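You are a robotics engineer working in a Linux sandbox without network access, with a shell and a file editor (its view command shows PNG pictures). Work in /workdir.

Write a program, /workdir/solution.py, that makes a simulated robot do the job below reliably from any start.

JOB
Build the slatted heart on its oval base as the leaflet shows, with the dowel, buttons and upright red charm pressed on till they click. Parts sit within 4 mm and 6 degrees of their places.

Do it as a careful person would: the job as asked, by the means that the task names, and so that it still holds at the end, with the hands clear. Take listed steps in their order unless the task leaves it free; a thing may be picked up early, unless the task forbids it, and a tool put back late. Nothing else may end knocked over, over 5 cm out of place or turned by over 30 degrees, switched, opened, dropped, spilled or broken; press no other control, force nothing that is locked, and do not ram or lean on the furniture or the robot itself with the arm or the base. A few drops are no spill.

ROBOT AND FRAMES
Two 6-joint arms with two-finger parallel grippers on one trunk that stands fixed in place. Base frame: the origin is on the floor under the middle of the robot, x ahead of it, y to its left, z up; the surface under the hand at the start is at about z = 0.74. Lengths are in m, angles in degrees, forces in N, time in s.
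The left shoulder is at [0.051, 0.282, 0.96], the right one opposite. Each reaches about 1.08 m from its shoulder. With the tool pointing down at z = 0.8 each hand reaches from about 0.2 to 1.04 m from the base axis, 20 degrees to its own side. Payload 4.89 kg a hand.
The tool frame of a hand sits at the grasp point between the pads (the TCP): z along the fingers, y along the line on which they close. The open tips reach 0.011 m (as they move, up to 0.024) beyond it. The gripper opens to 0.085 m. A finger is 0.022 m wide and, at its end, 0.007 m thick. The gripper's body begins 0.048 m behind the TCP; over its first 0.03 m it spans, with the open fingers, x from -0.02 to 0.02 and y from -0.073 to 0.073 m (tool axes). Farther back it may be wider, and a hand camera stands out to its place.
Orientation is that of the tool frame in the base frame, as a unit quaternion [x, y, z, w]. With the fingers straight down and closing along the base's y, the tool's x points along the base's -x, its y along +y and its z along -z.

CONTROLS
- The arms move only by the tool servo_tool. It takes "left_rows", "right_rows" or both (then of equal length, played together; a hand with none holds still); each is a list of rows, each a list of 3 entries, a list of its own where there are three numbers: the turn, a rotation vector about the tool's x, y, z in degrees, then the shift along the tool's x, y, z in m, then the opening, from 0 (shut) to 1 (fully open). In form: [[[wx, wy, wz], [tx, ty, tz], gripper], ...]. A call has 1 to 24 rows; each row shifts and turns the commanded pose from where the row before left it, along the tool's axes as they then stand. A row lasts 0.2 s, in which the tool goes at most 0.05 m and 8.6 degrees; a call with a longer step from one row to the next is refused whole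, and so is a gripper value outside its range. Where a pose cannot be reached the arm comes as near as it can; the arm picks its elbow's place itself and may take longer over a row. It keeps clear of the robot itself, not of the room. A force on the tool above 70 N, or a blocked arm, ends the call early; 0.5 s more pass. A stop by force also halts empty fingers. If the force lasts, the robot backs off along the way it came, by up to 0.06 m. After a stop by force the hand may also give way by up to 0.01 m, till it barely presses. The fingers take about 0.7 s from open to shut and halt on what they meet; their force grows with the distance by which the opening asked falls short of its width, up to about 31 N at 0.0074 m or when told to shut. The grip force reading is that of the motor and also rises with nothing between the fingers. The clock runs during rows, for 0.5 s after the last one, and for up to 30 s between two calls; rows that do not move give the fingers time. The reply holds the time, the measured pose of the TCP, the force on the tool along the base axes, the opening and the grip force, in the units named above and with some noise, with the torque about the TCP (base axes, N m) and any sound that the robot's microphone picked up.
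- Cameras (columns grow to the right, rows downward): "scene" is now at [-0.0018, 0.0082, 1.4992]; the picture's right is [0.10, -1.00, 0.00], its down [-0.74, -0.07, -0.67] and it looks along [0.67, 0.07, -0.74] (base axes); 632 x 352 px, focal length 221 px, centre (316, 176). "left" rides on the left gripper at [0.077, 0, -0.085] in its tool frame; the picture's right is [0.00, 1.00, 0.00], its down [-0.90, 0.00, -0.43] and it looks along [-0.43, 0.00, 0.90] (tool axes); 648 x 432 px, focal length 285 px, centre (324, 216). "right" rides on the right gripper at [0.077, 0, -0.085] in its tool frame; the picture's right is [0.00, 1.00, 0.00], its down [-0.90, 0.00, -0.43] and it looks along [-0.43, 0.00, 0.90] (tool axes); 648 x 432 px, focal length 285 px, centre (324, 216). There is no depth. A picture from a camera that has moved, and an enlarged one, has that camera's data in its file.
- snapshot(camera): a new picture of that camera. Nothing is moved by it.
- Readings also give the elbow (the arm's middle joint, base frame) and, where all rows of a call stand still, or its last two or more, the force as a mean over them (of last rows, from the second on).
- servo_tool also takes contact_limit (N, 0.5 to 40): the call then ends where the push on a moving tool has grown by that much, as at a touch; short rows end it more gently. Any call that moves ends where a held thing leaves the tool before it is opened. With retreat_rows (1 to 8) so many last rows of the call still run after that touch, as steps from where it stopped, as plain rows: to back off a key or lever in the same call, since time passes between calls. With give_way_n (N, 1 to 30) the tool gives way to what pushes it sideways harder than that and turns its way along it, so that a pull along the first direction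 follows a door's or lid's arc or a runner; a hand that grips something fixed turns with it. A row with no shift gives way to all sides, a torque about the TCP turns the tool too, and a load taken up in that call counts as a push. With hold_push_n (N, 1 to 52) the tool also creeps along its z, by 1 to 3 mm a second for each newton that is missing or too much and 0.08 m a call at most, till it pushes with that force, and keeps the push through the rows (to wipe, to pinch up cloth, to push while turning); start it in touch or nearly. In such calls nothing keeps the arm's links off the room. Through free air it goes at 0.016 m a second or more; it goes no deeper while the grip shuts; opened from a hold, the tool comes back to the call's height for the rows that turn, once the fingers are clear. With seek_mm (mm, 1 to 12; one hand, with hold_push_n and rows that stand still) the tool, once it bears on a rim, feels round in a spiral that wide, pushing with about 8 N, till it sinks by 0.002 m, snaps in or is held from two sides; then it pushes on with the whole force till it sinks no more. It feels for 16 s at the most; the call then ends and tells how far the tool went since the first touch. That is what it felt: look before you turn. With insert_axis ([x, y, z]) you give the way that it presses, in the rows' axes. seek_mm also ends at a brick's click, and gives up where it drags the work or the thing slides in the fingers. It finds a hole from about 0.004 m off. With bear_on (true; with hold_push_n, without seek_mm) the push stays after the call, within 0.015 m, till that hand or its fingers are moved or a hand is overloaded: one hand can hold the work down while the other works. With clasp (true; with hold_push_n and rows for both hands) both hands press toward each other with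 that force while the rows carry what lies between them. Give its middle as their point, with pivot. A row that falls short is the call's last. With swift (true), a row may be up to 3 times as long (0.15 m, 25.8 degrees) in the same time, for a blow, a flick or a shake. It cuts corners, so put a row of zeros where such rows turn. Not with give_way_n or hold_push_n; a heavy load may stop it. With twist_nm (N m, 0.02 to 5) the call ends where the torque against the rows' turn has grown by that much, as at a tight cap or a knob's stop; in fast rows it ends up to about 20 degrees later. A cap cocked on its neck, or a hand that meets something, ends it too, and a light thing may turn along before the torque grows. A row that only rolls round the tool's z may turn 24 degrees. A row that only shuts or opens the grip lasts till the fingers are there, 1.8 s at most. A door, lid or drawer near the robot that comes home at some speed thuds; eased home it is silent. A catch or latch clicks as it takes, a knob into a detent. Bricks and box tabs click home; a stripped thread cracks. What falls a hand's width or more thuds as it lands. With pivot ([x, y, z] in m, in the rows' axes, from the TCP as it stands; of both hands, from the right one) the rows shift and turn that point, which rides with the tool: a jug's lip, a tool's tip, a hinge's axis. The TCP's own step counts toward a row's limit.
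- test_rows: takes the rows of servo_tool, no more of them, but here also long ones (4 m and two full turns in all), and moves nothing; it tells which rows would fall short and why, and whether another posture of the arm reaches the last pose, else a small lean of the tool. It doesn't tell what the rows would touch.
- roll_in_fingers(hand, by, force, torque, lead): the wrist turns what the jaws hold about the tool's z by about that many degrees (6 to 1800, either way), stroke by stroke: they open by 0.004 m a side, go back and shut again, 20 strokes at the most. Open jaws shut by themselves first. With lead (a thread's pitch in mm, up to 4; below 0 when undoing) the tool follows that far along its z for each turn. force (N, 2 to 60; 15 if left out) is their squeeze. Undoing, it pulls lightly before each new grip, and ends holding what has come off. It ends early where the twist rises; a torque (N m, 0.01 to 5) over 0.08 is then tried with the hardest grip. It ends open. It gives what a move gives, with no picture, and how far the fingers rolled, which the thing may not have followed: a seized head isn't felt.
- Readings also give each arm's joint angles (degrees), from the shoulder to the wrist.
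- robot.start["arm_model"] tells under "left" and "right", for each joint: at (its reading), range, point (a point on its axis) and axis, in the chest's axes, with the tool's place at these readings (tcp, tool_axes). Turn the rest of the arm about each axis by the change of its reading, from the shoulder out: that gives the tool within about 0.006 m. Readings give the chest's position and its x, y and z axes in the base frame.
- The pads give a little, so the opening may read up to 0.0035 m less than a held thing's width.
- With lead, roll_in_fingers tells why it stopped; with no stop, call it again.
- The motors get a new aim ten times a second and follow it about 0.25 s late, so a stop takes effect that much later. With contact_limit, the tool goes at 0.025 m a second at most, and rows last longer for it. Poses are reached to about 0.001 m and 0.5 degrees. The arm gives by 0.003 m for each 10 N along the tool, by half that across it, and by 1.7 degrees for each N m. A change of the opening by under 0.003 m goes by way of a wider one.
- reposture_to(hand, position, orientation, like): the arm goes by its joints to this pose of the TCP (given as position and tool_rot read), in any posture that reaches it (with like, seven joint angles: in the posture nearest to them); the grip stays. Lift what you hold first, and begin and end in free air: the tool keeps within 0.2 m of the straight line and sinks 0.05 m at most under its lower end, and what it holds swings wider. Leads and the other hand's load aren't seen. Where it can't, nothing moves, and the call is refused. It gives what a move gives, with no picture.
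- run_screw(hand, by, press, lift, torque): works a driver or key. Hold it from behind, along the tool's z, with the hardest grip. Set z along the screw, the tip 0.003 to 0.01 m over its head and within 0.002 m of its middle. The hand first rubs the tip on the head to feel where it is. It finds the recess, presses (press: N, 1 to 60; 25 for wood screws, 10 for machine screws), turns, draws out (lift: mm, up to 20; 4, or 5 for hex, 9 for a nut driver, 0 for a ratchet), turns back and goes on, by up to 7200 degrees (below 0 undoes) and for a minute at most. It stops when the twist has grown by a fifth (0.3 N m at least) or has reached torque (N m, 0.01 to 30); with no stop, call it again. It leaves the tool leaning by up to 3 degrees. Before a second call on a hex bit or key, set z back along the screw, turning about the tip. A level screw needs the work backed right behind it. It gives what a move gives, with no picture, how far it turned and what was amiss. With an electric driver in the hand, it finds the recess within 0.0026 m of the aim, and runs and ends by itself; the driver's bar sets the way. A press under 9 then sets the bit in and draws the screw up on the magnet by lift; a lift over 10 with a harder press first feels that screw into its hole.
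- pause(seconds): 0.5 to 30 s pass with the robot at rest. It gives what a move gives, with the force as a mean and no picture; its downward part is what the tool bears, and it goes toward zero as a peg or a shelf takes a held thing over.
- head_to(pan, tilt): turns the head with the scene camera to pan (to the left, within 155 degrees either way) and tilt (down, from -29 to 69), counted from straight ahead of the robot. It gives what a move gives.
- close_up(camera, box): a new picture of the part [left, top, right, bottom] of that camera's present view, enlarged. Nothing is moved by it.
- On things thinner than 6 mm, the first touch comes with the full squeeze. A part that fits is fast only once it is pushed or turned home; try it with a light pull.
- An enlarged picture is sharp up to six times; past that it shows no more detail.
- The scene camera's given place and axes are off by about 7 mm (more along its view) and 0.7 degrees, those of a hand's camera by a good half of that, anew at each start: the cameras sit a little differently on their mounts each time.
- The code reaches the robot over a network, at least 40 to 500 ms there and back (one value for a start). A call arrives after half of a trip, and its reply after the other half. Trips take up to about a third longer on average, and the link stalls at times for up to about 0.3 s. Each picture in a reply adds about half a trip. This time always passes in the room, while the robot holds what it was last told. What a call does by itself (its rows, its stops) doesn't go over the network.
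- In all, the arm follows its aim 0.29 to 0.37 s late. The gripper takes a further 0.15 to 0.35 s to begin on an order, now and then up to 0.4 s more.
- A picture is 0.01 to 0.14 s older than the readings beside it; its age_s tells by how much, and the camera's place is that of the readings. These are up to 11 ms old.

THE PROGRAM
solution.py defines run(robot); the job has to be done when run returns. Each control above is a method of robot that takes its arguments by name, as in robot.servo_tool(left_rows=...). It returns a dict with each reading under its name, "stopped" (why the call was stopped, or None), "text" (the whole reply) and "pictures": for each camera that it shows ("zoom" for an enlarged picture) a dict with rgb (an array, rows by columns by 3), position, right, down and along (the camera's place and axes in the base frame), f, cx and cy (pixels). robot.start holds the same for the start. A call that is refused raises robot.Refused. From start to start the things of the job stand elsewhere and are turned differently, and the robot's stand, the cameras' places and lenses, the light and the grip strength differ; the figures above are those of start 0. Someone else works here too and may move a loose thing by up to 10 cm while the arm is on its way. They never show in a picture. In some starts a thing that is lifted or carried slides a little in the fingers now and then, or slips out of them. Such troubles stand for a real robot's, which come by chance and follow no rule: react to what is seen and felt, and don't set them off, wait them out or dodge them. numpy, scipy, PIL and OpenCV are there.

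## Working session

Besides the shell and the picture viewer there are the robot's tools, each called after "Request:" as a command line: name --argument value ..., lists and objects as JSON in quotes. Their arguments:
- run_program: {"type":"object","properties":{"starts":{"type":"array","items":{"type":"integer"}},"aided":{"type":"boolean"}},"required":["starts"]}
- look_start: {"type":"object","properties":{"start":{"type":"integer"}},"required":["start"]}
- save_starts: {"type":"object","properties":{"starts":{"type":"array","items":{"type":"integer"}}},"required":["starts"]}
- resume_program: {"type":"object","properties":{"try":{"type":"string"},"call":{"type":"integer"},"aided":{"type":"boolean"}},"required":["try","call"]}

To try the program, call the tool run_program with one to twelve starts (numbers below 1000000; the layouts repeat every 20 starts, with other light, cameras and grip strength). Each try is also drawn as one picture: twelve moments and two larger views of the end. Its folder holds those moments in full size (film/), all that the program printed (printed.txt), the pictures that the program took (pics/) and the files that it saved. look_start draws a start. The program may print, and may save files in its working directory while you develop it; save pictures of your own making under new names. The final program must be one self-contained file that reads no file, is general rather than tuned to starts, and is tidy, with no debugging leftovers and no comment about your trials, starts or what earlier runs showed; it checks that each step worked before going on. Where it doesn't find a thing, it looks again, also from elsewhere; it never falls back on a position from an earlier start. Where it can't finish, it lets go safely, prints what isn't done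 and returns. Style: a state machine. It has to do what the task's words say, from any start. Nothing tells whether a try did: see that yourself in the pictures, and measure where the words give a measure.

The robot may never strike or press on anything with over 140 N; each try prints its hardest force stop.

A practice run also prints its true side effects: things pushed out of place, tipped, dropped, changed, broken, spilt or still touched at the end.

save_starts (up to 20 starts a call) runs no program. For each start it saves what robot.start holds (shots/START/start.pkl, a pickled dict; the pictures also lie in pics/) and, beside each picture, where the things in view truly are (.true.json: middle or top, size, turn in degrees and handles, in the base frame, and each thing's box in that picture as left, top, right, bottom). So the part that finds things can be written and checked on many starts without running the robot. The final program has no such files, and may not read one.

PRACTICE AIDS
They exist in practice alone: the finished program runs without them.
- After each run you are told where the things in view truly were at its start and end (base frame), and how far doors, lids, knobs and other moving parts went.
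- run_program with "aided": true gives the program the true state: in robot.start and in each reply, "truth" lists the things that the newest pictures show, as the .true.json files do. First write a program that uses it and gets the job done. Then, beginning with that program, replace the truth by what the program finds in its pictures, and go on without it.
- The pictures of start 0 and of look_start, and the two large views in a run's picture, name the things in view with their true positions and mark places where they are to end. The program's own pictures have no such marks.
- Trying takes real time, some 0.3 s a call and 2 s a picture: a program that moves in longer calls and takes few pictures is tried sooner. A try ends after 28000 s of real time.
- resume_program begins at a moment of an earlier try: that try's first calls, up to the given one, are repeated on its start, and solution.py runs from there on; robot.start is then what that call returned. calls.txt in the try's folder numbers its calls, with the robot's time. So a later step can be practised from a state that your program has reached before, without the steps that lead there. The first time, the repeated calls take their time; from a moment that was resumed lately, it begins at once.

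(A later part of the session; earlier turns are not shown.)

```bash
cd /workdir; cat dev/src/30_vision.py dev/src/35_parts.py
```

```text
# ------------------------------------------------------------------ pictures

def window_around(camera, lens, points, border):
    """The part [left, top, right, bottom] of a camera's picture that shows the points."""
    size = np.array(lens["rgb"].shape[1::-1])
    seen = apply(inverse(camera), np.reshape(points, (-1, 3)))
    depth = np.maximum(seen[:, 2:], 40)
    pixels = (lens["cx"], lens["cy"]) + lens["f"] * seen[:, :2] / depth
    low = np.clip((pixels - lens["f"] * border / depth).min(0), 0, size)
    high = np.clip((pixels + lens["f"] * border / depth).max(0), 0, size)
    half = size / 2 * np.clip(((high - low) / size).max(), 1 / 6, 1)
    middle = np.clip((low + high) / 2, half, size - half)
    return [int(round(edge)) for edge in (*(middle - half), *(middle + half))]


class View:
    """A picture with the pose of the tool whose camera took it."""

    def __init__(self, picture, tool, mount, gap):
        self.rgb = np.asarray(picture["rgb"], np.float32)
        self.size = np.array(self.rgb.shape[1::-1])
        self.f, self.centre = picture["f"], np.array([picture["cx"], picture["cy"]]) - 0.5
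        self.tool, self.camera, self.gap = tool, tool @ mount, gap

    def cropped(self, low, high):
        """The same camera with another frame; it has no picture."""
        part = copy.copy(self)
        part.rgb, part.size, part.centre = None, high - low, self.centre - low
        return part

    def depth(self, points):
        return (points - place(self.camera)) @ self.camera[:3, 2]

    def project(self, points):
        seen = (points - place(self.camera)) @ self.camera[:3, :3]
        return self.centre + self.f * seen[..., :2] / np.maximum(seen[..., 2:], 10)

    def on_level(self, pixels, height):
        """Where the pixels' rays meet a level plane."""
        slopes = (np.asarray(pixels, float) - self.centre) / self.f
        rays = np.concatenate([slopes, np.ones_like(slopes[..., :1])], -1) @ self.camera[:3, :3].T
        return place(self.camera) + rays * (height - self.camera[2, 3]) / rays[..., 2:]


def draw(view, layers, pose):
    """A map of which layer shows where, at twice the picture's size, and each layer's edges."""
    canvas = np.zeros(2 * view.size[::-1], np.uint8)
    edges = []
    for number, layer in enumerate(layers, 1):
        def project(points, world=pose @ layer.pose):
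            return np.clip(16 * view.project(apply(world, points)) + 4, -3e5, 3e5).round().astype(np.int32)
        found = np.vstack([shape.draw(canvas, project, number) for shape in layer.shapes])
        edges.append(apply(layer.pose, found))
    return canvas, edges


def draw_balls(view, balls, canvas):
    scale = len(canvas) / view.size[1]
    for pixel, depth, radius in zip(view.project(balls[:, :3]), view.depth(balls[:, :3]), balls[:, 3]):
        if depth > radius + 10 and np.abs(pixel).max() < 5000:
            centre = tuple(int(v) for v in pixel * scale)
            cv2.circle(canvas, centre, int(scale * view.f * radius / depth), 255, -1)
    return canvas


def gripper_cover(view):
    """Where the camera's own gripper hides the scene, at twice the picture's size."""
    tip, shapes = fingertip(view.gap), [block((-14, 14), (-30, 30), (-80, -47))]
    for side in (-1, 1):
        pad = side * (view.gap / 2 + np.array([-0.6, 7.7, 14.0]))
        shapes += [block((-11.6, 11.6), pad[:2], (tip - 39, tip + 0.6)),
                   block((-9, 9), pad[1:], (tip - 42, tip - 2.5))]
    canvas = draw(view, [Layer(shapes)], view.tool)[0] * np.uint8(255)
    balls = hand_balls(view.gap)
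    balls = balls[balls[:, 0] < 30] + (0, 0, 0, 1.5)
    return draw_balls(view, np.c_[apply(view.tool, balls[:, :3]), balls[:, 3]], canvas)


def gripper_edges(gap):
    """The edges of the pads and the palm that the hand's own camera sees."""
    pad = np.array([[(-11, 0, -35), (-11, 0, -6)], [(-6, 0, 0), (6, 0, 0)],
                    [(10.4, 1, -2.7), (10.4, 5.5, -2.7)], [(11, 6.6, -34), (11, 6.6, -14)],
                    [(11, 1.5, -34), (11, 1.5, -5)], [(11, 2.5, -37.5), (11, 5.5, -37.5)],
                    [(-11, 0.5, -37.4), (-11, 2.5, -37.4)]]) + (0, gap / 2 + 0.08, fingertip(gap))
    palm = np.array([[(10.17, 8.5, -48.6), (10.17, 15.5, -48.6)]])
    edges = np.vstack([pad, palm]) if gap > 40 else pad
    return [Layer([Wire(np.vstack([edges, edges * (1, -1, 1)]))])]


def pick_out(image, pixels):
    """The image's values at these places."""
    where = np.ascontiguousarray(pixels, np.float32).reshape(len(pixels), -1, 2)
    values = cv2.remap(image, where, None, cv2.INTER_LINEAR, borderMode=cv2.BORDER_REPLICATE)
    return values.reshape(np.shape(pixels)[:-1] + image.shape[2:])


def outline_samples(view, layers, pose, cover):
    """Points of the model on outlines that show in the picture, with their normals there."""
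    canvas, edges = draw(view, layers, pose)
    if cover is not None:
        canvas = np.maximum(canvas, cover)
    points, normals = [np.zeros((0, 3))], [np.zeros((0, 2))]
    for number, (layer, ends) in enumerate(zip(layers, edges), 1):
        ends = ends[(view.depth(apply(pose, ends)) > 30).all(1)]
        if not layer.counts or not len(ends):
            continue
        along = np.diff(view.project(apply(pose, ends)), axis=1)[:, 0]
        marks = np.r_[0, np.cumsum(length(along))]
        steps = np.arange(1.5, marks[-1], 3.0)
        edge = np.searchsorted(marks, steps) - 1
        share = (steps - marks[edge]) / (marks[edge + 1] - marks[edge])
        point = ends[edge, 0] + share[:, None] * (ends[edge, 1] - ends[edge, 0])
        normal = unit(along[edge])[:, ::-1] * (1, -1)
        pixel = view.project(apply(pose, point))
        inside = ((pixel > 3) & (pixel < view.size - 4)).all(1)
        point, normal, pixel = point[inside], normal[inside], pixel[inside]
        near, far = (canvas[tuple((2 * pixel + 1 + side * normal).astype(int).T[::-1])] for side in (-2, 2))
        shows = (np.maximum(near, far) == number) & (near != far)
        if isinstance(layer.shapes[0], Wire):
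            shows = np.maximum(near, far) < number
        points.append(point[shows])
        normals.append((normal * np.where(far > near, -1, 1)[:, None])[shows])
    return np.vstack(points), np.vstack(normals)


def best_offset(view, pixels, normals, radius):
    """The shift in the picture that lays the outline best on edges; hue counts more than shade."""
    step = max(1.0, radius / 14)
    blurred = cv2.GaussianBlur(3 * view.rgb - 2.2 * view.rgb.mean(2, keepdims=True), (0, 0), step)
    thin = max(1, len(pixels) // 200)
    ticks = np.arange(-radius, radius + 0.1, step)
    offsets = np.array(list(itertools.product(ticks, ticks)))
    spots = pixels[::thin, None] + offsets
    across = step * normals[::thin, None]
    contrast = length(pick_out(blurred, spots + across) - pick_out(blurred, spots - across))
    worth = np.sqrt(np.minimum(contrast, 60)).mean(0)
    return offsets[np.argmax(worth * (1 - 0.1 * (length(offsets) / radius) ** 2))]


def nearest_edges(image, pixels, normals, radius):
    """How far along each normal the likeliest edge lies, and its contrast."""
    ticks = np.arange(-np.ceil(radius) - 2, np.ceil(radius) + 3)
    spots = pixels[:, None] + ticks[:, None] * normals[:, None]
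    sideways = 1.5 * normals[:, None, ::-1] * (1, -1)
    profile = sum(pick_out(image, spots + k * sideways) for k in (-1, 0, 1)) / 3
    slope = length(profile[:, 2:] - profile[:, :-2])
    before, peak, after = slope[:, :-2], slope[:, 1:-1], slope[:, 2:]
    worth = np.sqrt(peak) * ((peak >= before) & (peak > after)) * np.exp(-0.7 * (ticks[2:-2] / radius) ** 2)
    best = np.arange(len(pixels)), worth.argmax(1)
    fine = (after - before)[best] / np.maximum(2 * (2 * peak - before - after)[best], 1e-6)
    found = worth[best] > 0
    return ticks[2:-2][best[1]] + np.where(found, fine, 0), peak[best] * found


@dataclass
class Fit:
    pose: np.ndarray
    support: float
    doubt: np.ndarray


def fit(sights, guess, spread, search=0.0, reach=1.5):
    """Moves a model till its outlines lie on the edges in some pictures.

    Each sight is (view, layers, cover). The spread says how far the pose may be from the
    guess, along and about the model's own axes. The result's support is the share of the
    outline that lies on edges, its doubt the remaining uncertainty along the same axes.
    """
    images = [cv2.GaussianBlur(view.rgb, (0, 0), 0.9) for view, _, _ in sights]
    stiffness = np.diag(1 / np.maximum(np.asarray(spread, float), 1e-3) ** 2)
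    pose, result = guess, Fit(guess, 0.0, np.asarray(spread, float))
    rounds = [None] * (search > 0) + [reach, reach, reach / 2, reach / 2, 0.45, 0.3, 0.3]
    for radius in rounds:
        rows, misses, contrasts, limits = [], [], [], []
        for (view, layers, cover), image in zip(sights, images):
            points, normals = outline_samples(view, layers, pose, cover)
            if len(points) < 12:
                continue
            world = apply(pose, points)
            pixels, scale = view.project(world), view.f / view.depth(world)
            limit = max(2.0, (radius or search) * np.median(scale))
            if radius is None:
                miss = normals @ best_offset(view, pixels, normals, limit)
                contrast, limit = np.full(len(miss), 20.0), 1000.0
            else:
                miss, contrast = nearest_edges(image, pixels, normals, limit)
            outward = np.c_[normals, -(normals * (pixels - view.centre)).sum(1) / view.f] * scale[:, None]
            outward = outward @ view.camera[:3, :3].T @ pose[:3, :3]
            rows.append(np.c_[outward, np.radians(np.cross(points, outward))])
            misses.append(miss)
            contrasts.append(contrast)
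            limits.append(np.full(len(miss), limit))
        if not rows:
            return Fit(guess, 0.0, result.doubt)
        rows = np.vstack(rows)
        miss, contrast, limit = map(np.concatenate, (misses, contrasts, limits))
        step = np.zeros(6)
        for tolerance in (1.0, 0.6, 0.4, 0.3):
            weight = np.clip((contrast - 2) / 12, 0, 1) / (1 + ((miss - rows @ step) / (tolerance * limit)) ** 2) ** 2
            weight *= 0.5 / np.minimum(limit / 2, 4)
            normal_matrix = rows.T @ (rows * weight[:, None]) + stiffness
            step = np.linalg.solve(normal_matrix, rows.T @ (weight * miss) - stiffness @ difference(guess, pose))
        pose = pose @ nudge(step)
        on_edge = (contrast > 4) & (np.abs(miss - rows @ step) < 0.6 * limit)
        result = Fit(pose, float(on_edge.mean()), np.sqrt(np.diag(np.linalg.inv(normal_matrix))))
    return result


def better(plain, unusual):
    """Of two fits, the unusual one only if it is clearly the better."""
    return unusual if unusual.support > plain.support + 0.1 else plain


def best_fit(sights, guesses, spread, search):
    """The best fit from any of the guesses; the search narrows while the support is poor."""
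    fits = [fit(sights, guess, spread, search) for guess in guesses]
    for radius in (search / 3, 0.0):
        best = max(fits, key=lambda found: found.support)
        if best.support > 0.8 or not search:
            break
        fits += [fit(sights, guess, spread, radius) for guess in (best.pose, guesses[0])]
    return max(fits, key=lambda found: found.support)


def shows_hole(view, point):
    """Whether a level face is much darker at this point than round it."""
    middle, ring = (pick_out(view.rgb, view.project(point + at_height(circle(radius), 0))).mean() for radius in (1.3, 5))
    return middle < 0.72 * ring


# ------------------------------------------------------------------ the parts
# A part's z axis points away from the face that it lies on; y is its "up" in the heart.

@dataclass(eq=False)
class Grip:
    """The tool's pose in a part's frame, the width between the pads there, and a penalty."""
    pose: np.ndarray
    width: float
    cost: float = 0.0


def grip(tip, side, tilt, width, cost=0.0, offset=0.0):
    """A grip with the shut fingertips at a point, the pads slid sideways by the offset."""
    return Grip(downward(tip, side, tilt) @ shift(offset, 0, -fingertip(width)), width, cost)


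def low_grips(y, width, sides, leans, above=1.3, x=0.0, cost=0.0):
    """Grips whose fingertips end this far above the face that the part lies on;
    each lean is a tilt with an offset."""
    return [grip((x, y, above + (10 - offset * np.sign(tilt)) * np.sin(np.radians(abs(tilt)))), side, tilt, width,
                 cost + abs(tilt) / 5 + abs(offset) / 2, offset)
            for side in sides for tilt, offset in leans]


def tilted(*tilts):
    return [(tilt, 0) for tilt in tilts]


def turning_grips(y, width):
    """Slanted grips with which a small part is laid over from one rest to the next."""
    return [grip((0, y, 4.8), 90 * way, tilt * way, width) for tilt in (45, 135) for way in (1, -1)]


def tipped(angle, height, middle):
    """A way to rest: turned about x, with a point of the part's axis at this height."""
    return shift(0, 0, height) @ turn(X, -angle) @ shift(0, 0, -middle)


@dataclass(eq=False)
class Kind:
    """How a kind of thing looks, what room it takes, how it can be held and how it can rest
    on a level face. The first rest is the proper one."""
    name: str
    colour: str
    layers: list
    bulk: list
    grips: list = ()
    period: float = 360.0
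    count: int = 1
    rests: tuple = (np.eye(4),)
    turning_grips: list = ()

    @property
    def round(self):
        return self.period < 45

    def headings(self, rest, step):
        """The headings, this far apart, in which it looks different in a rest."""
        if abs(self.rests[rest][2, 2]) < 0.9:
            return np.arange(0, 360, step)
        return np.arange(0, self.period, self.period if self.round else step)

    @property
    def spins(self):
        """The turns about z that leave it looking the same."""
        return [turn(Z, angle) for angle in np.arange(0, 360, self.period)]


@dataclass(eq=False)
class Thing:
    kind: Kind
    pose: np.ndarray
    quality: float = 1.0
    handled: int = 0

    @property
    def middle(self):
        return apply(self.pose, place(self.kind.bulk[0].pose))

    @property
    def rest(self):
        """The number of the rest that it is nearest to."""
        return int(np.argmin([abs(rest[2, 2] - self.pose[2, 2]) for rest in self.kind.rests]))

    def boxes(self):
        return [piece.moved(self.pose) for piece in self.kind.bulk]

    def layers(self, counts=True):
        return [layer.moved(self.pose, counts) for layer in self.kind.layers]


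def rims(*rings):
    return Layer([Wire(np.vstack([sides_of(ring) for ring in rings]))])


def square(half, z):
    return at_height(rectangle((-half, half), (-half, half)), z)


def oval(inset, z):
    return at_height(circle(1, count=64) * (87.7 - inset, 63.5 - inset), z)


def lump(*rings):
    return Lump(np.vstack(rings))


def peg(x, y, bottom, top):
    return turned([(2.95, bottom), (2.95, top - 1.4), (1.7, top)], x, y, count=16)


def slat(name, right_half, pieces, held, extras=()):
    """A slat, its origin between the holes. Held lists the places (x, lowest y, highest y)
    where the pads can span it; between the rails they can reach past its back."""
    holes = rims(*(at_height(circle(3.6, x, count=20), SLAT) for x in (-PEG_X, PEG_X)))
    grips = []
    for x, *span in held:
        across = np.mean(span), np.ptp(span), (0, 180)
        grips += low_grips(*across, [(0, offset) for offset in ((0,) if x else (0, -2, 2, -4, 4))], -DEEP_GRIP, x, abs(x) / 12)
        grips += low_grips(*across, tilted(-12, 12), -DEEP_GRIP, x, 2 + abs(x) / 12)
        grips += [] if x else low_grips(*across, SHALLOW_LEANS, 0.8, cost=SHALLOW_COST)
    return Kind(f"{name} slat", name, [Layer([Prism(mirrored(right_half), 0, SLAT)]), holes, *extras],
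                [box((-half, half), span, (0, SLAT)) for half, span in pieces], grips)


SLAT, FRAME_DEPTH, PEG_LENGTH, PEG_X, CHARM_X = 6.0, 18.0, 14.0, 27.0, 70.0
DEEP_GRIP, SHALLOW_COST = 4.0, 25.0
SMALL_PART_LEANS = ((0, 0), (0, 4), (0, -4), (0, 6), (0, -6), (12, 0), (-12, 0), (12, 4), (-12, -4), (22, 4), (-22, -4), (-28, -6))
SHALLOW_LEANS = ((0, 0), (8, 4), (-8, -4), (18, 6), (-18, -6))
PEG_ROWS = (-60.4, -26.5, 12.5, 56.4)
DOWEL_LENGTH, BEAD_HEIGHT = 199.0, 23.0

BASE = Kind("oval base", "black",
            [Layer([lump(oval(0, 0), oval(0, 6.9), oval(2.6, 9.5)), lump(oval(6.4, 8), oval(6.4, 16.3), oval(9.2, 19))]),
             rims(square(7.25, 18.5))],
            [box((-x, x), (-y, y), (0, 19), 3) for x, y in ((88, 24), (80, 41), (66, 55), (42, 64))], period=180)
ROD = Layer([lump(square(4.85, 20), square(4.85, 150)),
             lump(square(4.85, 150), square(4.85, 197.7), square(3.5, DOWEL_LENGTH)),
             lump(square(10.75, 14.5), square(10.75, 18.3), square(8.9, 20.2))])
DOWEL = Kind("dowel", "black", [Layer([lump(square(5.7, 0), square(6.85, 2), square(6.85, 14.5)), *ROD.shapes])],
             [box((-5, 5), (-5, 5), (20, DOWEL_LENGTH)), box((-11, 11), (-11, 11), (0, 20))],
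             [grip((0, 0, 75), 0, tilt, 10, cost, -3) for tilt, cost in ((-45, 0), (-55, 2), (-39, 2), (-68, 6))],
             period=90, rests=(tipped(92, 8, 100),))
STAND = Kind("base with its dowel", "black", [BASE.layers[0], ROD.moved(shift(0, 0, 5))],
             BASE.bulk + [piece.moved(shift(0, 0, 5)) for piece in DOWEL.bulk],
             [grip((0, 0, 172), side, tilt, 10, abs(tilt) / 15) for side in (0, 90) for tilt in (0, -20, -40)], period=180)
BEAD = Kind("bead", "wood",
            [Layer([turned([(np.sqrt(15 ** 2 - z ** 2), 11.5 + z) for z in np.linspace(-11.5, 11.5, 9)])]),
             rims(at_height(circle(7.5), BEAD_HEIGHT))],
            [box((-14.5, 14.5), (-14.5, 14.5), (0, BEAD_HEIGHT), 10)],
            [Grip(downward((0, 0, 11.5), 0, tilt) @ shift(4 * np.sign(tilt), 0, -17.5), 29, cost)
             for tilt, cost in ((56, 0), (-40, 1), (-48, 2), (64, 3))],
            period=15, count=3, rests=(np.eye(4), tipped(60, 15, 11.5), tipped(90, 15, 11.5)))
FRAME = Kind("frame", "wood",
             [Layer([Prism(mirrored([(0, -45.3), (20.1, -45.3), (20.1, -70.3), (33.9, -70.3),
                                     (33.9, 70.3), (20.1, 70.3), (20.1, 14.6), (0, 14.6)]), 0, FRAME_DEPTH)]),
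              Layer([peg(x, y, FRAME_DEPTH, FRAME_DEPTH + PEG_LENGTH) for x in (-PEG_X, PEG_X) for y in PEG_ROWS])],
             [box((-34, 34), (-70.5, 70.5), (0, FRAME_DEPTH))]
             + [box((x - 3, x + 3), (-63.5, 59.5), (FRAME_DEPTH, FRAME_DEPTH + PEG_LENGTH)) for x in (-PEG_X, PEG_X)],
             low_grips(-10, 68, (-90,), tilted(0, 12, 24, -12), 3) + low_grips(-10, 68, (90,), tilted(0, -12), 3))
BLACK = slat("black", [(102.6, -19.3), *circle(50.2, 52, -17, 10, 128, 13), (12.6, 15), (6, 7.6), (0, -1)],
             [(103, (-19.5, 10)), (88, (10, 33))], [(0, -19.3, 13.5), (-52, -19.3, 33.2), (52, -19.3, 33.2)])
PURPLE = slat("purple", [(99.3, -15.3), (103, 0), (103.8, 15.4)], [(104, (-15.5, 15.5))],
              [(x, -15.3, 15.4) for x in (0, -44, 44)], [Layer([peg(CHARM_X, 0, SLAT, PEG_LENGTH)])])
BLUE = slat("blue", [(75.6, -13.7), (87.1, 0), (96.1, 14)], [(96, (-14, 14))], [(x, -13.7, 14) for x in (0, -44, 44)])
WHITE = slat("white", [(0, -49.1), (67.3, 11.5)], [(67, (-9, 11.5)), (44, (-29, -9)), (22, (-49, -29))], [(0, -49.1, 11.5)])
BUTTON = Kind("button", "wood",
              [Layer([turned([(7.97, 0), (7.97, 8.7), (7.45, 10.3), (6.83, 11.4), (5.5, 12.3), (3, 12.9)])])],
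              [box((-8, 8), (-8, 8), (0, 13), 5)],
              low_grips(0, 16, (0,), SMALL_PART_LEANS, 2), period=15, count=8,
              rests=(np.eye(4), tipped(90, 8, 6.5), tipped(180, 6.5, 6.5)), turning_grips=turning_grips(-0.8, 16))
CHARM = Kind("charm", "red",
             [Layer([Prism(mirrored([(0, -14.7), (1.2, -14.3), *circle(8.5, 8.4, 6.5, -42, 150, 14), (0, 9)]), 0, 13)])],
             [box((-17, 17), (-2, 15), (0, 13), 5), box((-9, 9), (-15, 0), (0, 13), 5)],
             low_grips(0.2, 29.7, (0, 180), SMALL_PART_LEANS, 3) + low_grips(6.5, 34, (-90, 90), SMALL_PART_LEANS, 3, cost=8),
             rests=(np.eye(4), tipped(90, 15, 6.5), tipped(180, 6.5, 6.5)), turning_grips=turning_grips(6.2, 34))
HOLDER = Kind("dowel holder", "wood", [Layer([lump(square(19.8, 0), square(19.8, 12.3))])],
              [box((-20, 20), (-20, 20), (0, 12.5))], period=90)
WALL_SPANS = ([(span, (-160, 160), (0, 17)) for span in ((-140, -134), (134, 140))]
              + [((-140, 140), span, (0, 17)) for span in ((-160, -154), (154, 160))])
TRAY = Kind("tray", "green", [Layer([lump(*(at_height(rectangle((inset - 140, 140 - inset), (inset - 160, 160 - inset)), z)
                                        for inset, z in ((0.2, 1), (0.2, 14), (1, 16), (3, 17))))])],
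            [box((-140, 140), (-160, 160), (0, 5))] + [box(*spans) for spans in WALL_SPANS], period=180, count=2)
TRAY_WALLS = [Layer([block(np.array(x) * 0.997, np.array(y) * 0.997, (10, 16))]) for x, y, _ in WALL_SPANS]
RAIL_SPANS = [((x - 4, x + 4), (-145, 145 if abs(x) < 50 else 80), (5, 13)) for x in (-75, -17, 17, 75)]
RAILS = Kind("rails", "wood", [Layer([block(*spans) for spans in RAIL_SPANS])], [box(*spans) for spans in RAIL_SPANS])
LEAFLET = Kind("leaflet", "white", [Layer([Lump([(x, y, z) for x in (-210, 210) for y, z in ((-95, 0), (58, 265))])])],
               [Box(shift(0, -18, 132) @ turn(X, -30), (214, 6, 156)), box((-214, 214), (-95, 100), (0, 8)),
                box((-214, 214), (0, 100), (0, 160))])
SLATS = (WHITE, BLUE, PURPLE, BLACK)
SMALL_PARTS = (CHARM, BEAD, BUTTON)
PARTS = (BASE, FRAME, *SLATS, *SMALL_PARTS)
PEG_ENDS = Layer([peg(x, 0, SLAT, PEG_LENGTH) for x in (-PEG_X, PEG_X)])


@dataclass(eq=False)
class Seat:
    """Where a part belongs on its host. It comes in against its own axis and is engaged
    for the last stretch of the travel; the force is the push that it takes to get there."""
    kind: Kind
    host: Kind
    pose: np.ndarray
    axis: np.ndarray
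    travel: float
    force: float = 0.0
    clicks: bool = False

    @property
    def in_front(self):
        return self.host in (FRAME, PURPLE)

    @property
    def contacts(self):
        """The points of the part that meet the host first."""
        if self.kind in SLATS:
            return [(-PEG_X, 0, 0), (PEG_X, 0, 0)]
        return [(0, -45, 9) if self.kind is FRAME else (0, 0, 0)]

    def out(self, host_pose, distance):
        """The part's pose at this distance before its seat."""
        return host_pose @ self.pose @ shift(distance * self.axis)


FRAME_SEAT = Seat(FRAME, STAND, shift(0, 9, 214) @ turn(X, 90), Y, 35)
LEAFLET_ORDER = [
    Seat(DOWEL, BASE, shift(0, 0, 5), Z, 14, 9, clicks=True),
    *(Seat(BEAD, STAND, shift(0, 0, 25.6 + k * BEAD_HEIGHT), Z, 178.4 - k * BEAD_HEIGHT) for k in range(3)),
    FRAME_SEAT,
    *(Seat(kind, FRAME, shift(0, y, FRAME_DEPTH), Z, PEG_LENGTH, 2.5) for kind, y in zip(SLATS, PEG_ROWS)),
    *(Seat(BUTTON, FRAME, shift(x, y, FRAME_DEPTH + SLAT), Z, 8, 6, clicks=True)
      for y in PEG_ROWS[::-1] for x in (-PEG_X, PEG_X)),
    Seat(CHARM, PURPLE, shift(CHARM_X, 0, SLAT), Z, 8, 6, clicks=True)]
STEADYING_GRIPS = [Grip(shift(0, y, FRAME_DEPTH - 2 - 10 * np.cos(np.radians(lean))) @ turn(X, 90 - lean)
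                        @ turn(Z, side) @ shift(0, 0, -fingertip(68)), 68, cost)
                   for y, lean, cost in ((-12, 35, 0), (-12, 45, 1), (0, 25, 3), (33, 16, 8)) for side in (90, -90)]


def finished_heart(stand):
    """All parts in their places on a stand with this pose."""
    things = [Thing(STAND, stand)]
    for seat in LEAFLET_ORDER[1:]:
        host = next(thing for thing in things if thing.kind is seat.host)
        things.append(Thing(seat.kind, host.pose @ seat.pose))
    return things
```

```bash
cd /workdir; cat dev/src/37_spotting.py dev/src/38_scene.py; cat dev/off.py
```

```text
# ----------------------------------------------- spotting things by their colour

def colour_masks(view, hidden):
    """Which pixels have which of the parts' colours, judged against the table's grey."""
    logs = np.log(cv2.GaussianBlur(view.rgb, (0, 0), 0.7) + 3)
    tint, light = logs[..., ::2] - logs[..., 1:2], logs.mean(2)
    bright = ~hidden & (light > np.percentile(light[~hidden], 30))
    samples = tint[bright][::29]
    closeness = np.exp(-(cdist(samples[::11], samples) / 0.025) ** 2)
    grey = np.average(samples, 0, closeness[np.argmax(closeness.sum(1) / (1 + 4 * length(samples[::11])))])
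    red, blue = (tint - grey).transpose(2, 0, 1)
    around = cv2.medianBlur((40 * light).astype(np.uint8), 101) / 40
    level = np.median(light[bright & (length(tint - grey) < 0.04)])
    return {"green": (red < -0.055) & (blue < -0.05),
            "wood": (red - blue > 0.16) & (red > 0.03) & (red < 0.45),
            "red": red > 0.6,
            "blue": (blue - red > 0.33) & (red < -0.08),
            "purple": (red > 0.08) & (red < 0.6) & (blue > 0.27),
            "black": (light < level - 0.7) & (np.abs(red) < 0.15) & (blue > -0.05) & (blue < 0.25),
            "white": (light > np.maximum(around, level - 0.04) + 0.14) & (np.abs(red) < 0.07) & (np.abs(blue) < 0.11)}


def silhouette(view, layers, pose=np.eye(4)):
    """How much of each pixel the layers cover."""
    canvas = (draw(view, layers, pose)[0] > 0).astype(np.float32)
    return cv2.resize(canvas, tuple(view.size), interpolation=cv2.INTER_AREA)


def best_match(view, signal, window, kind, poses):
    """Slides the kind's silhouettes over a window of the signal, which is 1 on its colour,
    -1 on others and 0 where unknown. Returns the best match's quality and pose."""
    best = (-1.0, None)
    corners = points_of(kind.layers)
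    for pose in poses:
        pixels = view.project(apply(pose, corners))
        low, high = np.floor(pixels.min(0)).astype(int) - 4, np.ceil(pixels.max(0)).astype(int) + 5
        if (high - low > view.size).any():
            continue
        shape = silhouette(view.cropped(low, high), kind.layers, pose)
        kernel = shape - 0.8 * (cv2.dilate(shape, np.ones((7, 7))) - cv2.dilate(shape, np.ones((3, 3))))
        play = np.maximum(window[1] - window[0] - (high - low), 0) // 2 + 6 + (high - low) // 6
        first = (window[0] + window[1] - (high - low)) // 2 - play
        part = cv2.warpAffine(signal, np.c_[np.eye(2), -first], tuple(high - low + 2 * play))
        _, score, _, at = cv2.minMaxLoc(cv2.matchTemplate(part, kernel, cv2.TM_CCORR))
        if score / np.abs(kernel).sum() > best[0]:
            middle = apply(pose, corners.mean(0))
            moved = view.on_level(view.project(middle) + first + at - low, middle[2])
            best = score / np.abs(kernel).sum(), shift(moved - middle) @ pose
    return best


def spot(view, mask, hidden, zone, kinds, level):
    """Explains the blobs of one colour that lie in the zone by things of these kinds."""
    signal = np.where(hidden, 0, np.where(mask, 1, -1)).astype(np.float32)
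    labels = cv2.connectedComponents((mask & ~hidden).astype(np.uint8))[1]
    sizes = np.bincount(labels.ravel())
    inside = np.bincount(labels[zone], minlength=len(sizes))
    found = []
    for label in np.flatnonzero((inside >= np.maximum(12, 0.6 * sizes))[1:]) + 1:
        pixels = np.argwhere(labels == label)[:, ::-1]
        for kind in kinds:
            corners = apply(kind.rests[0], points_of(kind.layers))
            for _ in range(kind.count):
                pixels = pixels[signal[tuple(pixels.T[::-1])] > 0]
                if len(pixels) < 12:
                    break
                middle = view.on_level(pixels.mean(0), TABLE + 5 + corners[:, 2].mean())
                lying = shift(-corners.mean(0) * (1, 1, 0)) @ kind.rests[0]
                poses = [flat(*middle[:2], level(kind, middle), yaw) @ lying for yaw in kind.headings(0, 6)]
                area = silhouette(view, kind.layers, poses[0]).sum()
                if view.depth(middle) < 100 or not 0.45 * area < len(pixels) < 6 * area:
                    break
                quality, pose = best_match(view, signal, (pixels.min(0), pixels.max(0)), kind, poses)
                if quality < (0.7 if kind.round else 0.55):
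                    break
                signal[cv2.dilate(silhouette(view, kind.layers, pose), np.ones((3, 3))) > 0.1] = 0
                found.append(Thing(kind, pose, quality))
    return found


def find_trays(looks):
    """The trays that the pictures show, from right to left; a look is (view, cover)."""
    sights, spotted = [], []
    for view, cover in looks:
        hidden = cover[::2, ::2] > 0
        green = colour_masks(view, hidden)["green"].astype(np.uint8)
        green = cv2.morphologyEx(cv2.morphologyEx(green, cv2.MORPH_OPEN, np.ones((3, 3))), cv2.MORPH_CLOSE, np.ones((9, 9)))
        cv2.drawContours(green, cv2.findContours(green, cv2.RETR_EXTERNAL, cv2.CHAIN_APPROX_SIMPLE)[0], -1, 1, -1)
        spotted += spot(view, green > 0, hidden, ~hidden, [TRAY], lambda kind, point: TABLE)
        painted = copy.copy(view)
        painted.rgb = np.dstack([60 * green] * 3).astype(np.float32)
        sights.append((painted, TRAY.layers, cover))
    trays = []
    for tray in sorted(spotted, key=lambda thing: -thing.quality):
        if all(length(place(tray.pose) - place(other.pose)) > 200 for other in trays):
            pose = fit(sights, tray.pose, (10, 10, 0.1, 0.1, 0.1, 4), reach=8).pose
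            trays.append(Thing(TRAY, flat(*place(pose)[:2], TABLE, heading(pose) % 180 - 180)))
    return sorted(trays[:2], key=lambda tray: tray.pose[1, 3])


def greenness(view):
    """The view with all but the trays' hue taken out, so that shadows make no edges."""
    logs = np.log(cv2.GaussianBlur(view.rgb, (0, 0), 2.0) + 3)
    painted = copy.copy(view)
    painted.rgb = np.dstack([450 * (logs[..., 1] - logs[..., ::2].mean(2))] * 3)
    return painted


def find_table_edge(looks, trays):
    """The x at which the table ends in front of the trays."""
    corners = np.vstack([points_of(tray.layers()) for tray in trays])
    xs = corners[:, 0].min() - np.arange(0, 100, 2)
    points = np.array([[(x, y, TABLE) for y in np.linspace(corners[:, 1].min(), corners[:, 1].max(), 60)] for x in xs])
    worth = np.zeros(len(xs))
    for view, cover in looks:
        logs = np.log(cv2.GaussianBlur(view.rgb, (0, 0), 1.0) + 3)
        logs[cover[::2, ::2] > 0] = logs[[0, -1]] = logs[:, [0, -1]] = np.nan
        outer, inner = (pick_out(logs, view.project(points + step * X)) for step in (-3, 3))
        worth += np.nansum(np.minimum(length(outer - inner), 0.25), 1)
    return xs[np.argmax(worth)]


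def find_leaflet(looks, middle):
    """Tries places for the leaflet behind the middle of the trays; returns the best fit."""
    corners = points_of(LEAFLET.layers)[[0, 1, 3, 2]]
    outline = np.vstack([np.linspace(a, b, 14)[1:-1] for a, b in sides_of(corners)])
    poses = np.array([flat(middle[0] + x, middle[1] + y, TABLE, yaw) for x in range(260, 440, 8)
                      for y in range(-160, 161, 8) for yaw in range(-111, -68, 3)])
    points = [carried(poses, corners.mean(0) + (outline - corners.mean(0)) * grown) for grown in (0.975, 1.025)]
    worth = np.zeros(len(poses))
    for view, cover in looks:
        light = np.log(cv2.GaussianBlur(view.rgb.mean(2), (0, 0), 1.5) + 3)
        light[cover[::2, ::2] > 0] = light[[0, -1]] = light[:, [0, -1]] = np.nan
        inner, outer = (pick_out(light, view.project(ring)) for ring in points)
        worth += np.nansum(np.clip(inner - outer, -0.1, 0.15), 1)
    sights = [(view, LEAFLET.layers, cover) for view, cover in looks]
    return max((fit(sights, poses[k], (20, 20, 0.1, 0.1, 0.1, 4), reach=10) for k in np.argsort(-worth)[:12:4]),
               key=lambda found: found.support)


# ------------------------------------------------------ what is known of the table

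class Scene:
    """The trays, the leaflet, the loose parts and the parts that are built in."""

    def __init__(self, trays, leaflet, edge):
        self.trays, self.leaflet, self.edge = trays, Thing(LEAFLET, leaflet), edge
        self.loose, self.built, self.dowel_in_holder = [], [], True
        corners = np.vstack([points_of(tray.layers()) for tray in trays])
        self.low, self.high = corners.min(0)[:2], corners.max(0)[:2]
        self.zone = np.array([(edge, self.low[1] - 230), self.high + (190, 110)])
        self.walls = [box((-500, 2000), (-2000, min(-610, self.low[1] - 270)), (0, 2000)),
                      box((leaflet[0, 3] + 170, 2000), (-2000, 2000), (0, 2000))]

    def all(self, kind):
        return [thing for thing in self.loose if thing.kind is kind]

    def find_built(self, kind):
        return next((thing for thing in self.built if thing.kind is kind), None)

    @property
    def rails(self):
        return Thing(RAILS, self.trays[1].pose)

    @property
    def stand(self):
        return self.find_built(STAND) or self.all(STAND)[0]

    def host(self, seat):
        return self.find_built(seat.host) or (self.all(seat.host) or [self.stand])[0]

    def riders(self, host):
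        """The host and the parts that move with it."""
        if host not in self.built:
            return [host]
        return self.built if host.kind is STAND else self.built[self.built.index(self.find_built(FRAME)):]

    def displace(self, host, pose):
        change = pose @ inverse(host.pose)
        for thing in self.riders(host):
            thing.pose = change @ thing.pose

    @staticmethod
    def shown(things, trusted):
        """The layers of parts that are built together, seen from the front. Slats and beads
        have some play, so their outlines count only if they are named as trusted."""
        layers = []
        for thing in things:
            layers += thing.layers(thing in trusted or thing.kind is BUTTON and trusted[0].kind is FRAME)
            if thing.kind in SLATS:
                layers.append(PEG_ENDS.moved(thing.pose, trusted[0].kind is FRAME))
        return layers

    def build_in(self, seat):
        host = self.host(seat)
        if seat.kind is DOWEL:
            host.kind = STAND
        else:
            self.built.append(Thing(seat.kind, host.pose @ seat.pose))

    def forget(self, thing):
        standing_dowel = thing.kind in (DOWEL, HOLDER) and self.dowel_in_holder
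        gone = self.all(DOWEL) + self.all(HOLDER) if standing_dowel else [thing]
        self.loose = [other for other in self.loose if other not in gone or other.kind is STAND]

    def without(self, thing):
        return self.with_heart(self.built, [other for other in self.loose if other is not thing])

    def with_heart(self, built, loose):
        """The same table with other parts on it, for planning ahead."""
        other = copy.copy(self)
        other.built, other.loose = built, loose
        return other

    def level(self, kind, point):
        """The height of what a thing of this kind would lie on there."""
        for tray in self.trays:
            if (np.abs(apply(inverse(tray.pose), point)[:2]) < (137, 157)).all():
                return TABLE + (13 if tray is self.trays[1] and kind in (*SLATS, FRAME) else 5)
        if self.built and kind in SMALL_PARTS and length(apply(inverse(self.stand.pose), point)[:2] / (79, 55)) < 1:
            return TABLE + 19
        return TABLE

    def obstacles(self, without=()):
        things = [*self.trays, self.rails, self.leaflet, *self.loose, *self.built]
        return self.walls + [piece for thing in things if thing not in without for piece in thing.boxes()]

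    @staticmethod
    def covers(view, things, above=0.0):
        """Where the things show, as far as they reach above this height."""
        layers = [layer for thing in things for layer in thing.layers() if points_of([layer])[:, 2].max() > above]
        return cv2.dilate(silhouette(view, layers), np.ones((5, 5))) > 0.2

    def update(self, view, cover):
        """Takes in a picture from above: drops what is plainly gone, adds what shows."""
        ground = view.on_level(np.indices(view.size).T, TABLE)
        hidden = (cover[::2, ::2] > 0) | (ground[..., 0] < self.edge + 5)
        if hidden.mean() > 0.95:
            return
        masks = colour_masks(view, hidden)
        masks["black"] &= ~self.covers(view, self.built + self.all(STAND))
        hidden |= self.covers(view, [self.leaflet, *self.built], TABLE + 25)
        zone = ((ground[..., :2] > self.zone[0]) & (ground[..., :2] < self.zone[1])).all(2)
        zone &= (length(ground - place(view.camera)) < 760) & (view.depth(ground) > 0)
        clear = zone & ~hidden & ~self.covers(view, self.all(DOWEL) if self.dowel_in_holder else [])
        clear[:12] = clear[-12:] = clear[:, :12] = clear[:, -12:] = False
        glare = (view.rgb.min(2) > 248)[zone].mean() > 0.3 if zone.any() else True
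        for thing in [thing for thing in self.loose if thing.kind is not STAND and not glare]:
            shape = silhouette(view, thing.layers()) > 0.6
            if shape.any() and clear[shape].mean() > 0.9 and masks[thing.kind.colour][shape].mean() < 0.25:
                self.forget(thing)
        for kinds in ((BASE, BLACK, DOWEL), (WHITE,), (BLUE,), (PURPLE,), (CHARM,), (FRAME, HOLDER), (BEAD, BUTTON)):
            if FRAME in kinds:
                hidden |= self.covers(view, [self.rails, *self.all(PURPLE)]) | masks["black"]
            if BEAD in kinds:
                hidden |= self.covers(view, self.all(FRAME) + self.all(HOLDER))
            wanted = [kind for kind in kinds if self.still_needed(kind) and not (kind is DOWEL and self.dowel_in_holder)]
            for thing in spot(view, masks[kinds[0].colour], hidden, zone, wanted, self.level):
                self.add(thing)

    def still_needed(self, kind):
        if kind in (BASE, DOWEL) and self.all(STAND) + self.built:
            return 0
        return kind.count - sum(thing.kind is kind for thing in self.built)

    def lacks(self, kind):
        return len(self.all(kind)) < self.still_needed(kind)

    def add(self, thing):
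        """Notes a sighting, unless a larger or better one stands for the same thing."""
        def overlap(small, large):
            return min(piece.distance(small.middle) for piece in large.boxes()) < 4

        rivals = [other for other in self.loose if other.kind is thing.kind and thing.kind.count == 1
                  or other.kind.colour == thing.kind.colour and (overlap(thing, other) or overlap(other, thing))]
        if any((rival.kind.round, -rival.quality) <= (thing.kind.round, -thing.quality) for rival in rivals):
            return
        known = next((rival for rival in rivals if rival.kind is thing.kind), thing)
        known.pose, known.quality = thing.pose, thing.quality
        self.loose = [other for other in self.loose if other not in rivals] + [known]
        if known.kind is HOLDER and self.dowel_in_holder:
            self.loose = [other for other in self.loose if other.kind is not DOWEL] + [Thing(DOWEL, known.pose)]

    def measure_trays(self, view, cover):
        """Corrects the places of the trays whose rims show in a close picture."""
        near = [layer for thing in self.loose for layer in thing.layers() if view.depth(points_of([layer])).min() > 15]
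        cover = np.maximum(cover, 255 * (cv2.dilate(draw(view, near, np.eye(4))[0], np.ones((11, 11))) > 0)).astype(np.uint8)
        for tray in self.trays:
            if len(outline_samples(view, TRAY.layers, tray.pose, cover)[0]) > 50:
                found = best_fit([(greenness(view), TRAY.layers, cover)], [tray.pose], (4, 4, 0.01, 0.01, 0.01, 0.3), 8)
                if found.support > 0.8:
                    tray.pose = flat(*place(found.pose)[:2], TABLE, heading(found.pose))

    def spot_stand(self, view, cover):
        """Looks for the stand's base anywhere near its last place."""
        stand = self.stand
        hidden = cover[::2, ::2] > 0
        masks = colour_masks(view, hidden)
        hidden |= masks["wood"] | masks["white"] | masks["blue"] | masks["purple"]
        zone = length(view.on_level(np.indices(view.size).T, TABLE + 10) - place(stand.pose)) < 240
        found = spot(view, masks["black"], hidden, zone, [BASE], lambda kind, point: TABLE)
        if found:
            pose = max(found, key=lambda thing: thing.quality).pose
            self.displace(stand, pose @ turn(Z, 180 * (abs(wrap(heading(pose) - heading(stand.pose))) > 90)))


import sys;sys.path.insert(0,'/workdir/dev')
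from show import *
import glob as _g,time,json
exec(''.join(open(f).read() for f in sorted(_g.glob('/workdir/dev/src/*.py'))))
np.set_printoptions(precision=2,suppress=True,linewidth=200)
def mkview(d,mount=None):
    v=View(dict(rgb=d['rgb'],f=d['f'],cx=d['centre'][0]+.5,cy=d['centre'][1]+.5),d['tool'],NOMINAL_MOUNT if mount is None else mount,d['gap'])
    if mount is None: v.camera=d['camera']
    return v
def load(f): return pickle.load(open(f,'rb'))
def overlay(view,layers,pose,cover=None,gamma=.7,up=1):
    im=(255*(view.rgb/255)**gamma).astype('uint8')
    if up!=1: im=cv2.resize(im,None,fx=up,fy=up,interpolation=cv2.INTER_CUBIC)
    P,N=outline_samples(view,layers,pose,cover)
    if len(P):
        px=view.project(apply(pose,P));m,c=nearest_edges(cv2.GaussianBlur(view.rgb,(0,0),.9),px,N,3)
        for p,mm,cc in zip((px+.5)*up-.5,m,c):
            im[min(int(round(p[1])),im.shape[0]-1),min(int(round(p[0])),im.shape[1]-1)]=(0,255,0) if abs(mm)<1 and cc>4 else (255,0,255)
    return im
def sight(run,n):
    d=load(f'{rdir(run)}/v{n:03d}.pkl');v=mkview(d['view']);L=[]
    for shapes,pose,counts in d['layers']:
        S=[]
        for cls,dd in shapes: o=object.__new__(globals()[cls]);o.__dict__.update(dd);S.append(o)
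        L.append(Layer(S,pose,counts))
    cover=None if d['cover'] is None else np.unpackbits(d['cover']).reshape(2*v.size[1],-1)*255
    return v,L,cover,d
KINDS={k.name:k for k in(*PARTS,HOLDER,DOWEL,STAND,*globals().get('ODD_KINDS',()))}
def state(run,k):
    d=load(f'{rdir(run)}/states.pkl')[k];q=d['scene'];s=Scene([Thing(TRAY,p) for p in q['trays']],q['leaflet'],q.get('edge',q['trays'][0][0,3]-208));s.dowel_in_holder=q['dih']
    s.loose=[Thing(KINDS[n],p,k) for n,p,k in q['loose']];s.built=[Thing(KINDS[n],p) for n,p in q['built']]
    return s,d
def rdir(run): return '/workdir/runs/'+run.replace('_','_start')
def first(run,step,k=0):
    L=load(rdir(run)+'/states.pkl');return state(run,[j for j,d in enumerate(L) if d['step']==step][k])
def listing(s): return [(t.kind.name[:6],place(t.pose).round().astype(int).tolist(),round(heading(t.pose)),t.rest) for t in s.loose]
def survey_looks(run,n=4):
    d=load(rdir(run)+'/states.pkl')[0];out=[]
    for f in [f for f in sorted(glob.glob(rdir(run)+'/pics/*.png')) if f.endswith(('left.png','right.png')) and '000_' not in f][:n]:
        j=json.load(open(f[:-3]+'json'));j['rgb']=np.array(Image.open(f).convert('RGB'));h=f.split('_')[-1][:-4]
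        cam=shift(1000*np.array(j['position']));cam[:3,:3]=Rotation.from_matrix(np.array([j['right'],j['down'],j['along']]).T).as_matrix()
        v=View(j,cam@inverse(NOMINAL_MOUNT),d['arms'][h]['mount'],85);out.append((v,gripper_cover(v)))
    return out
```

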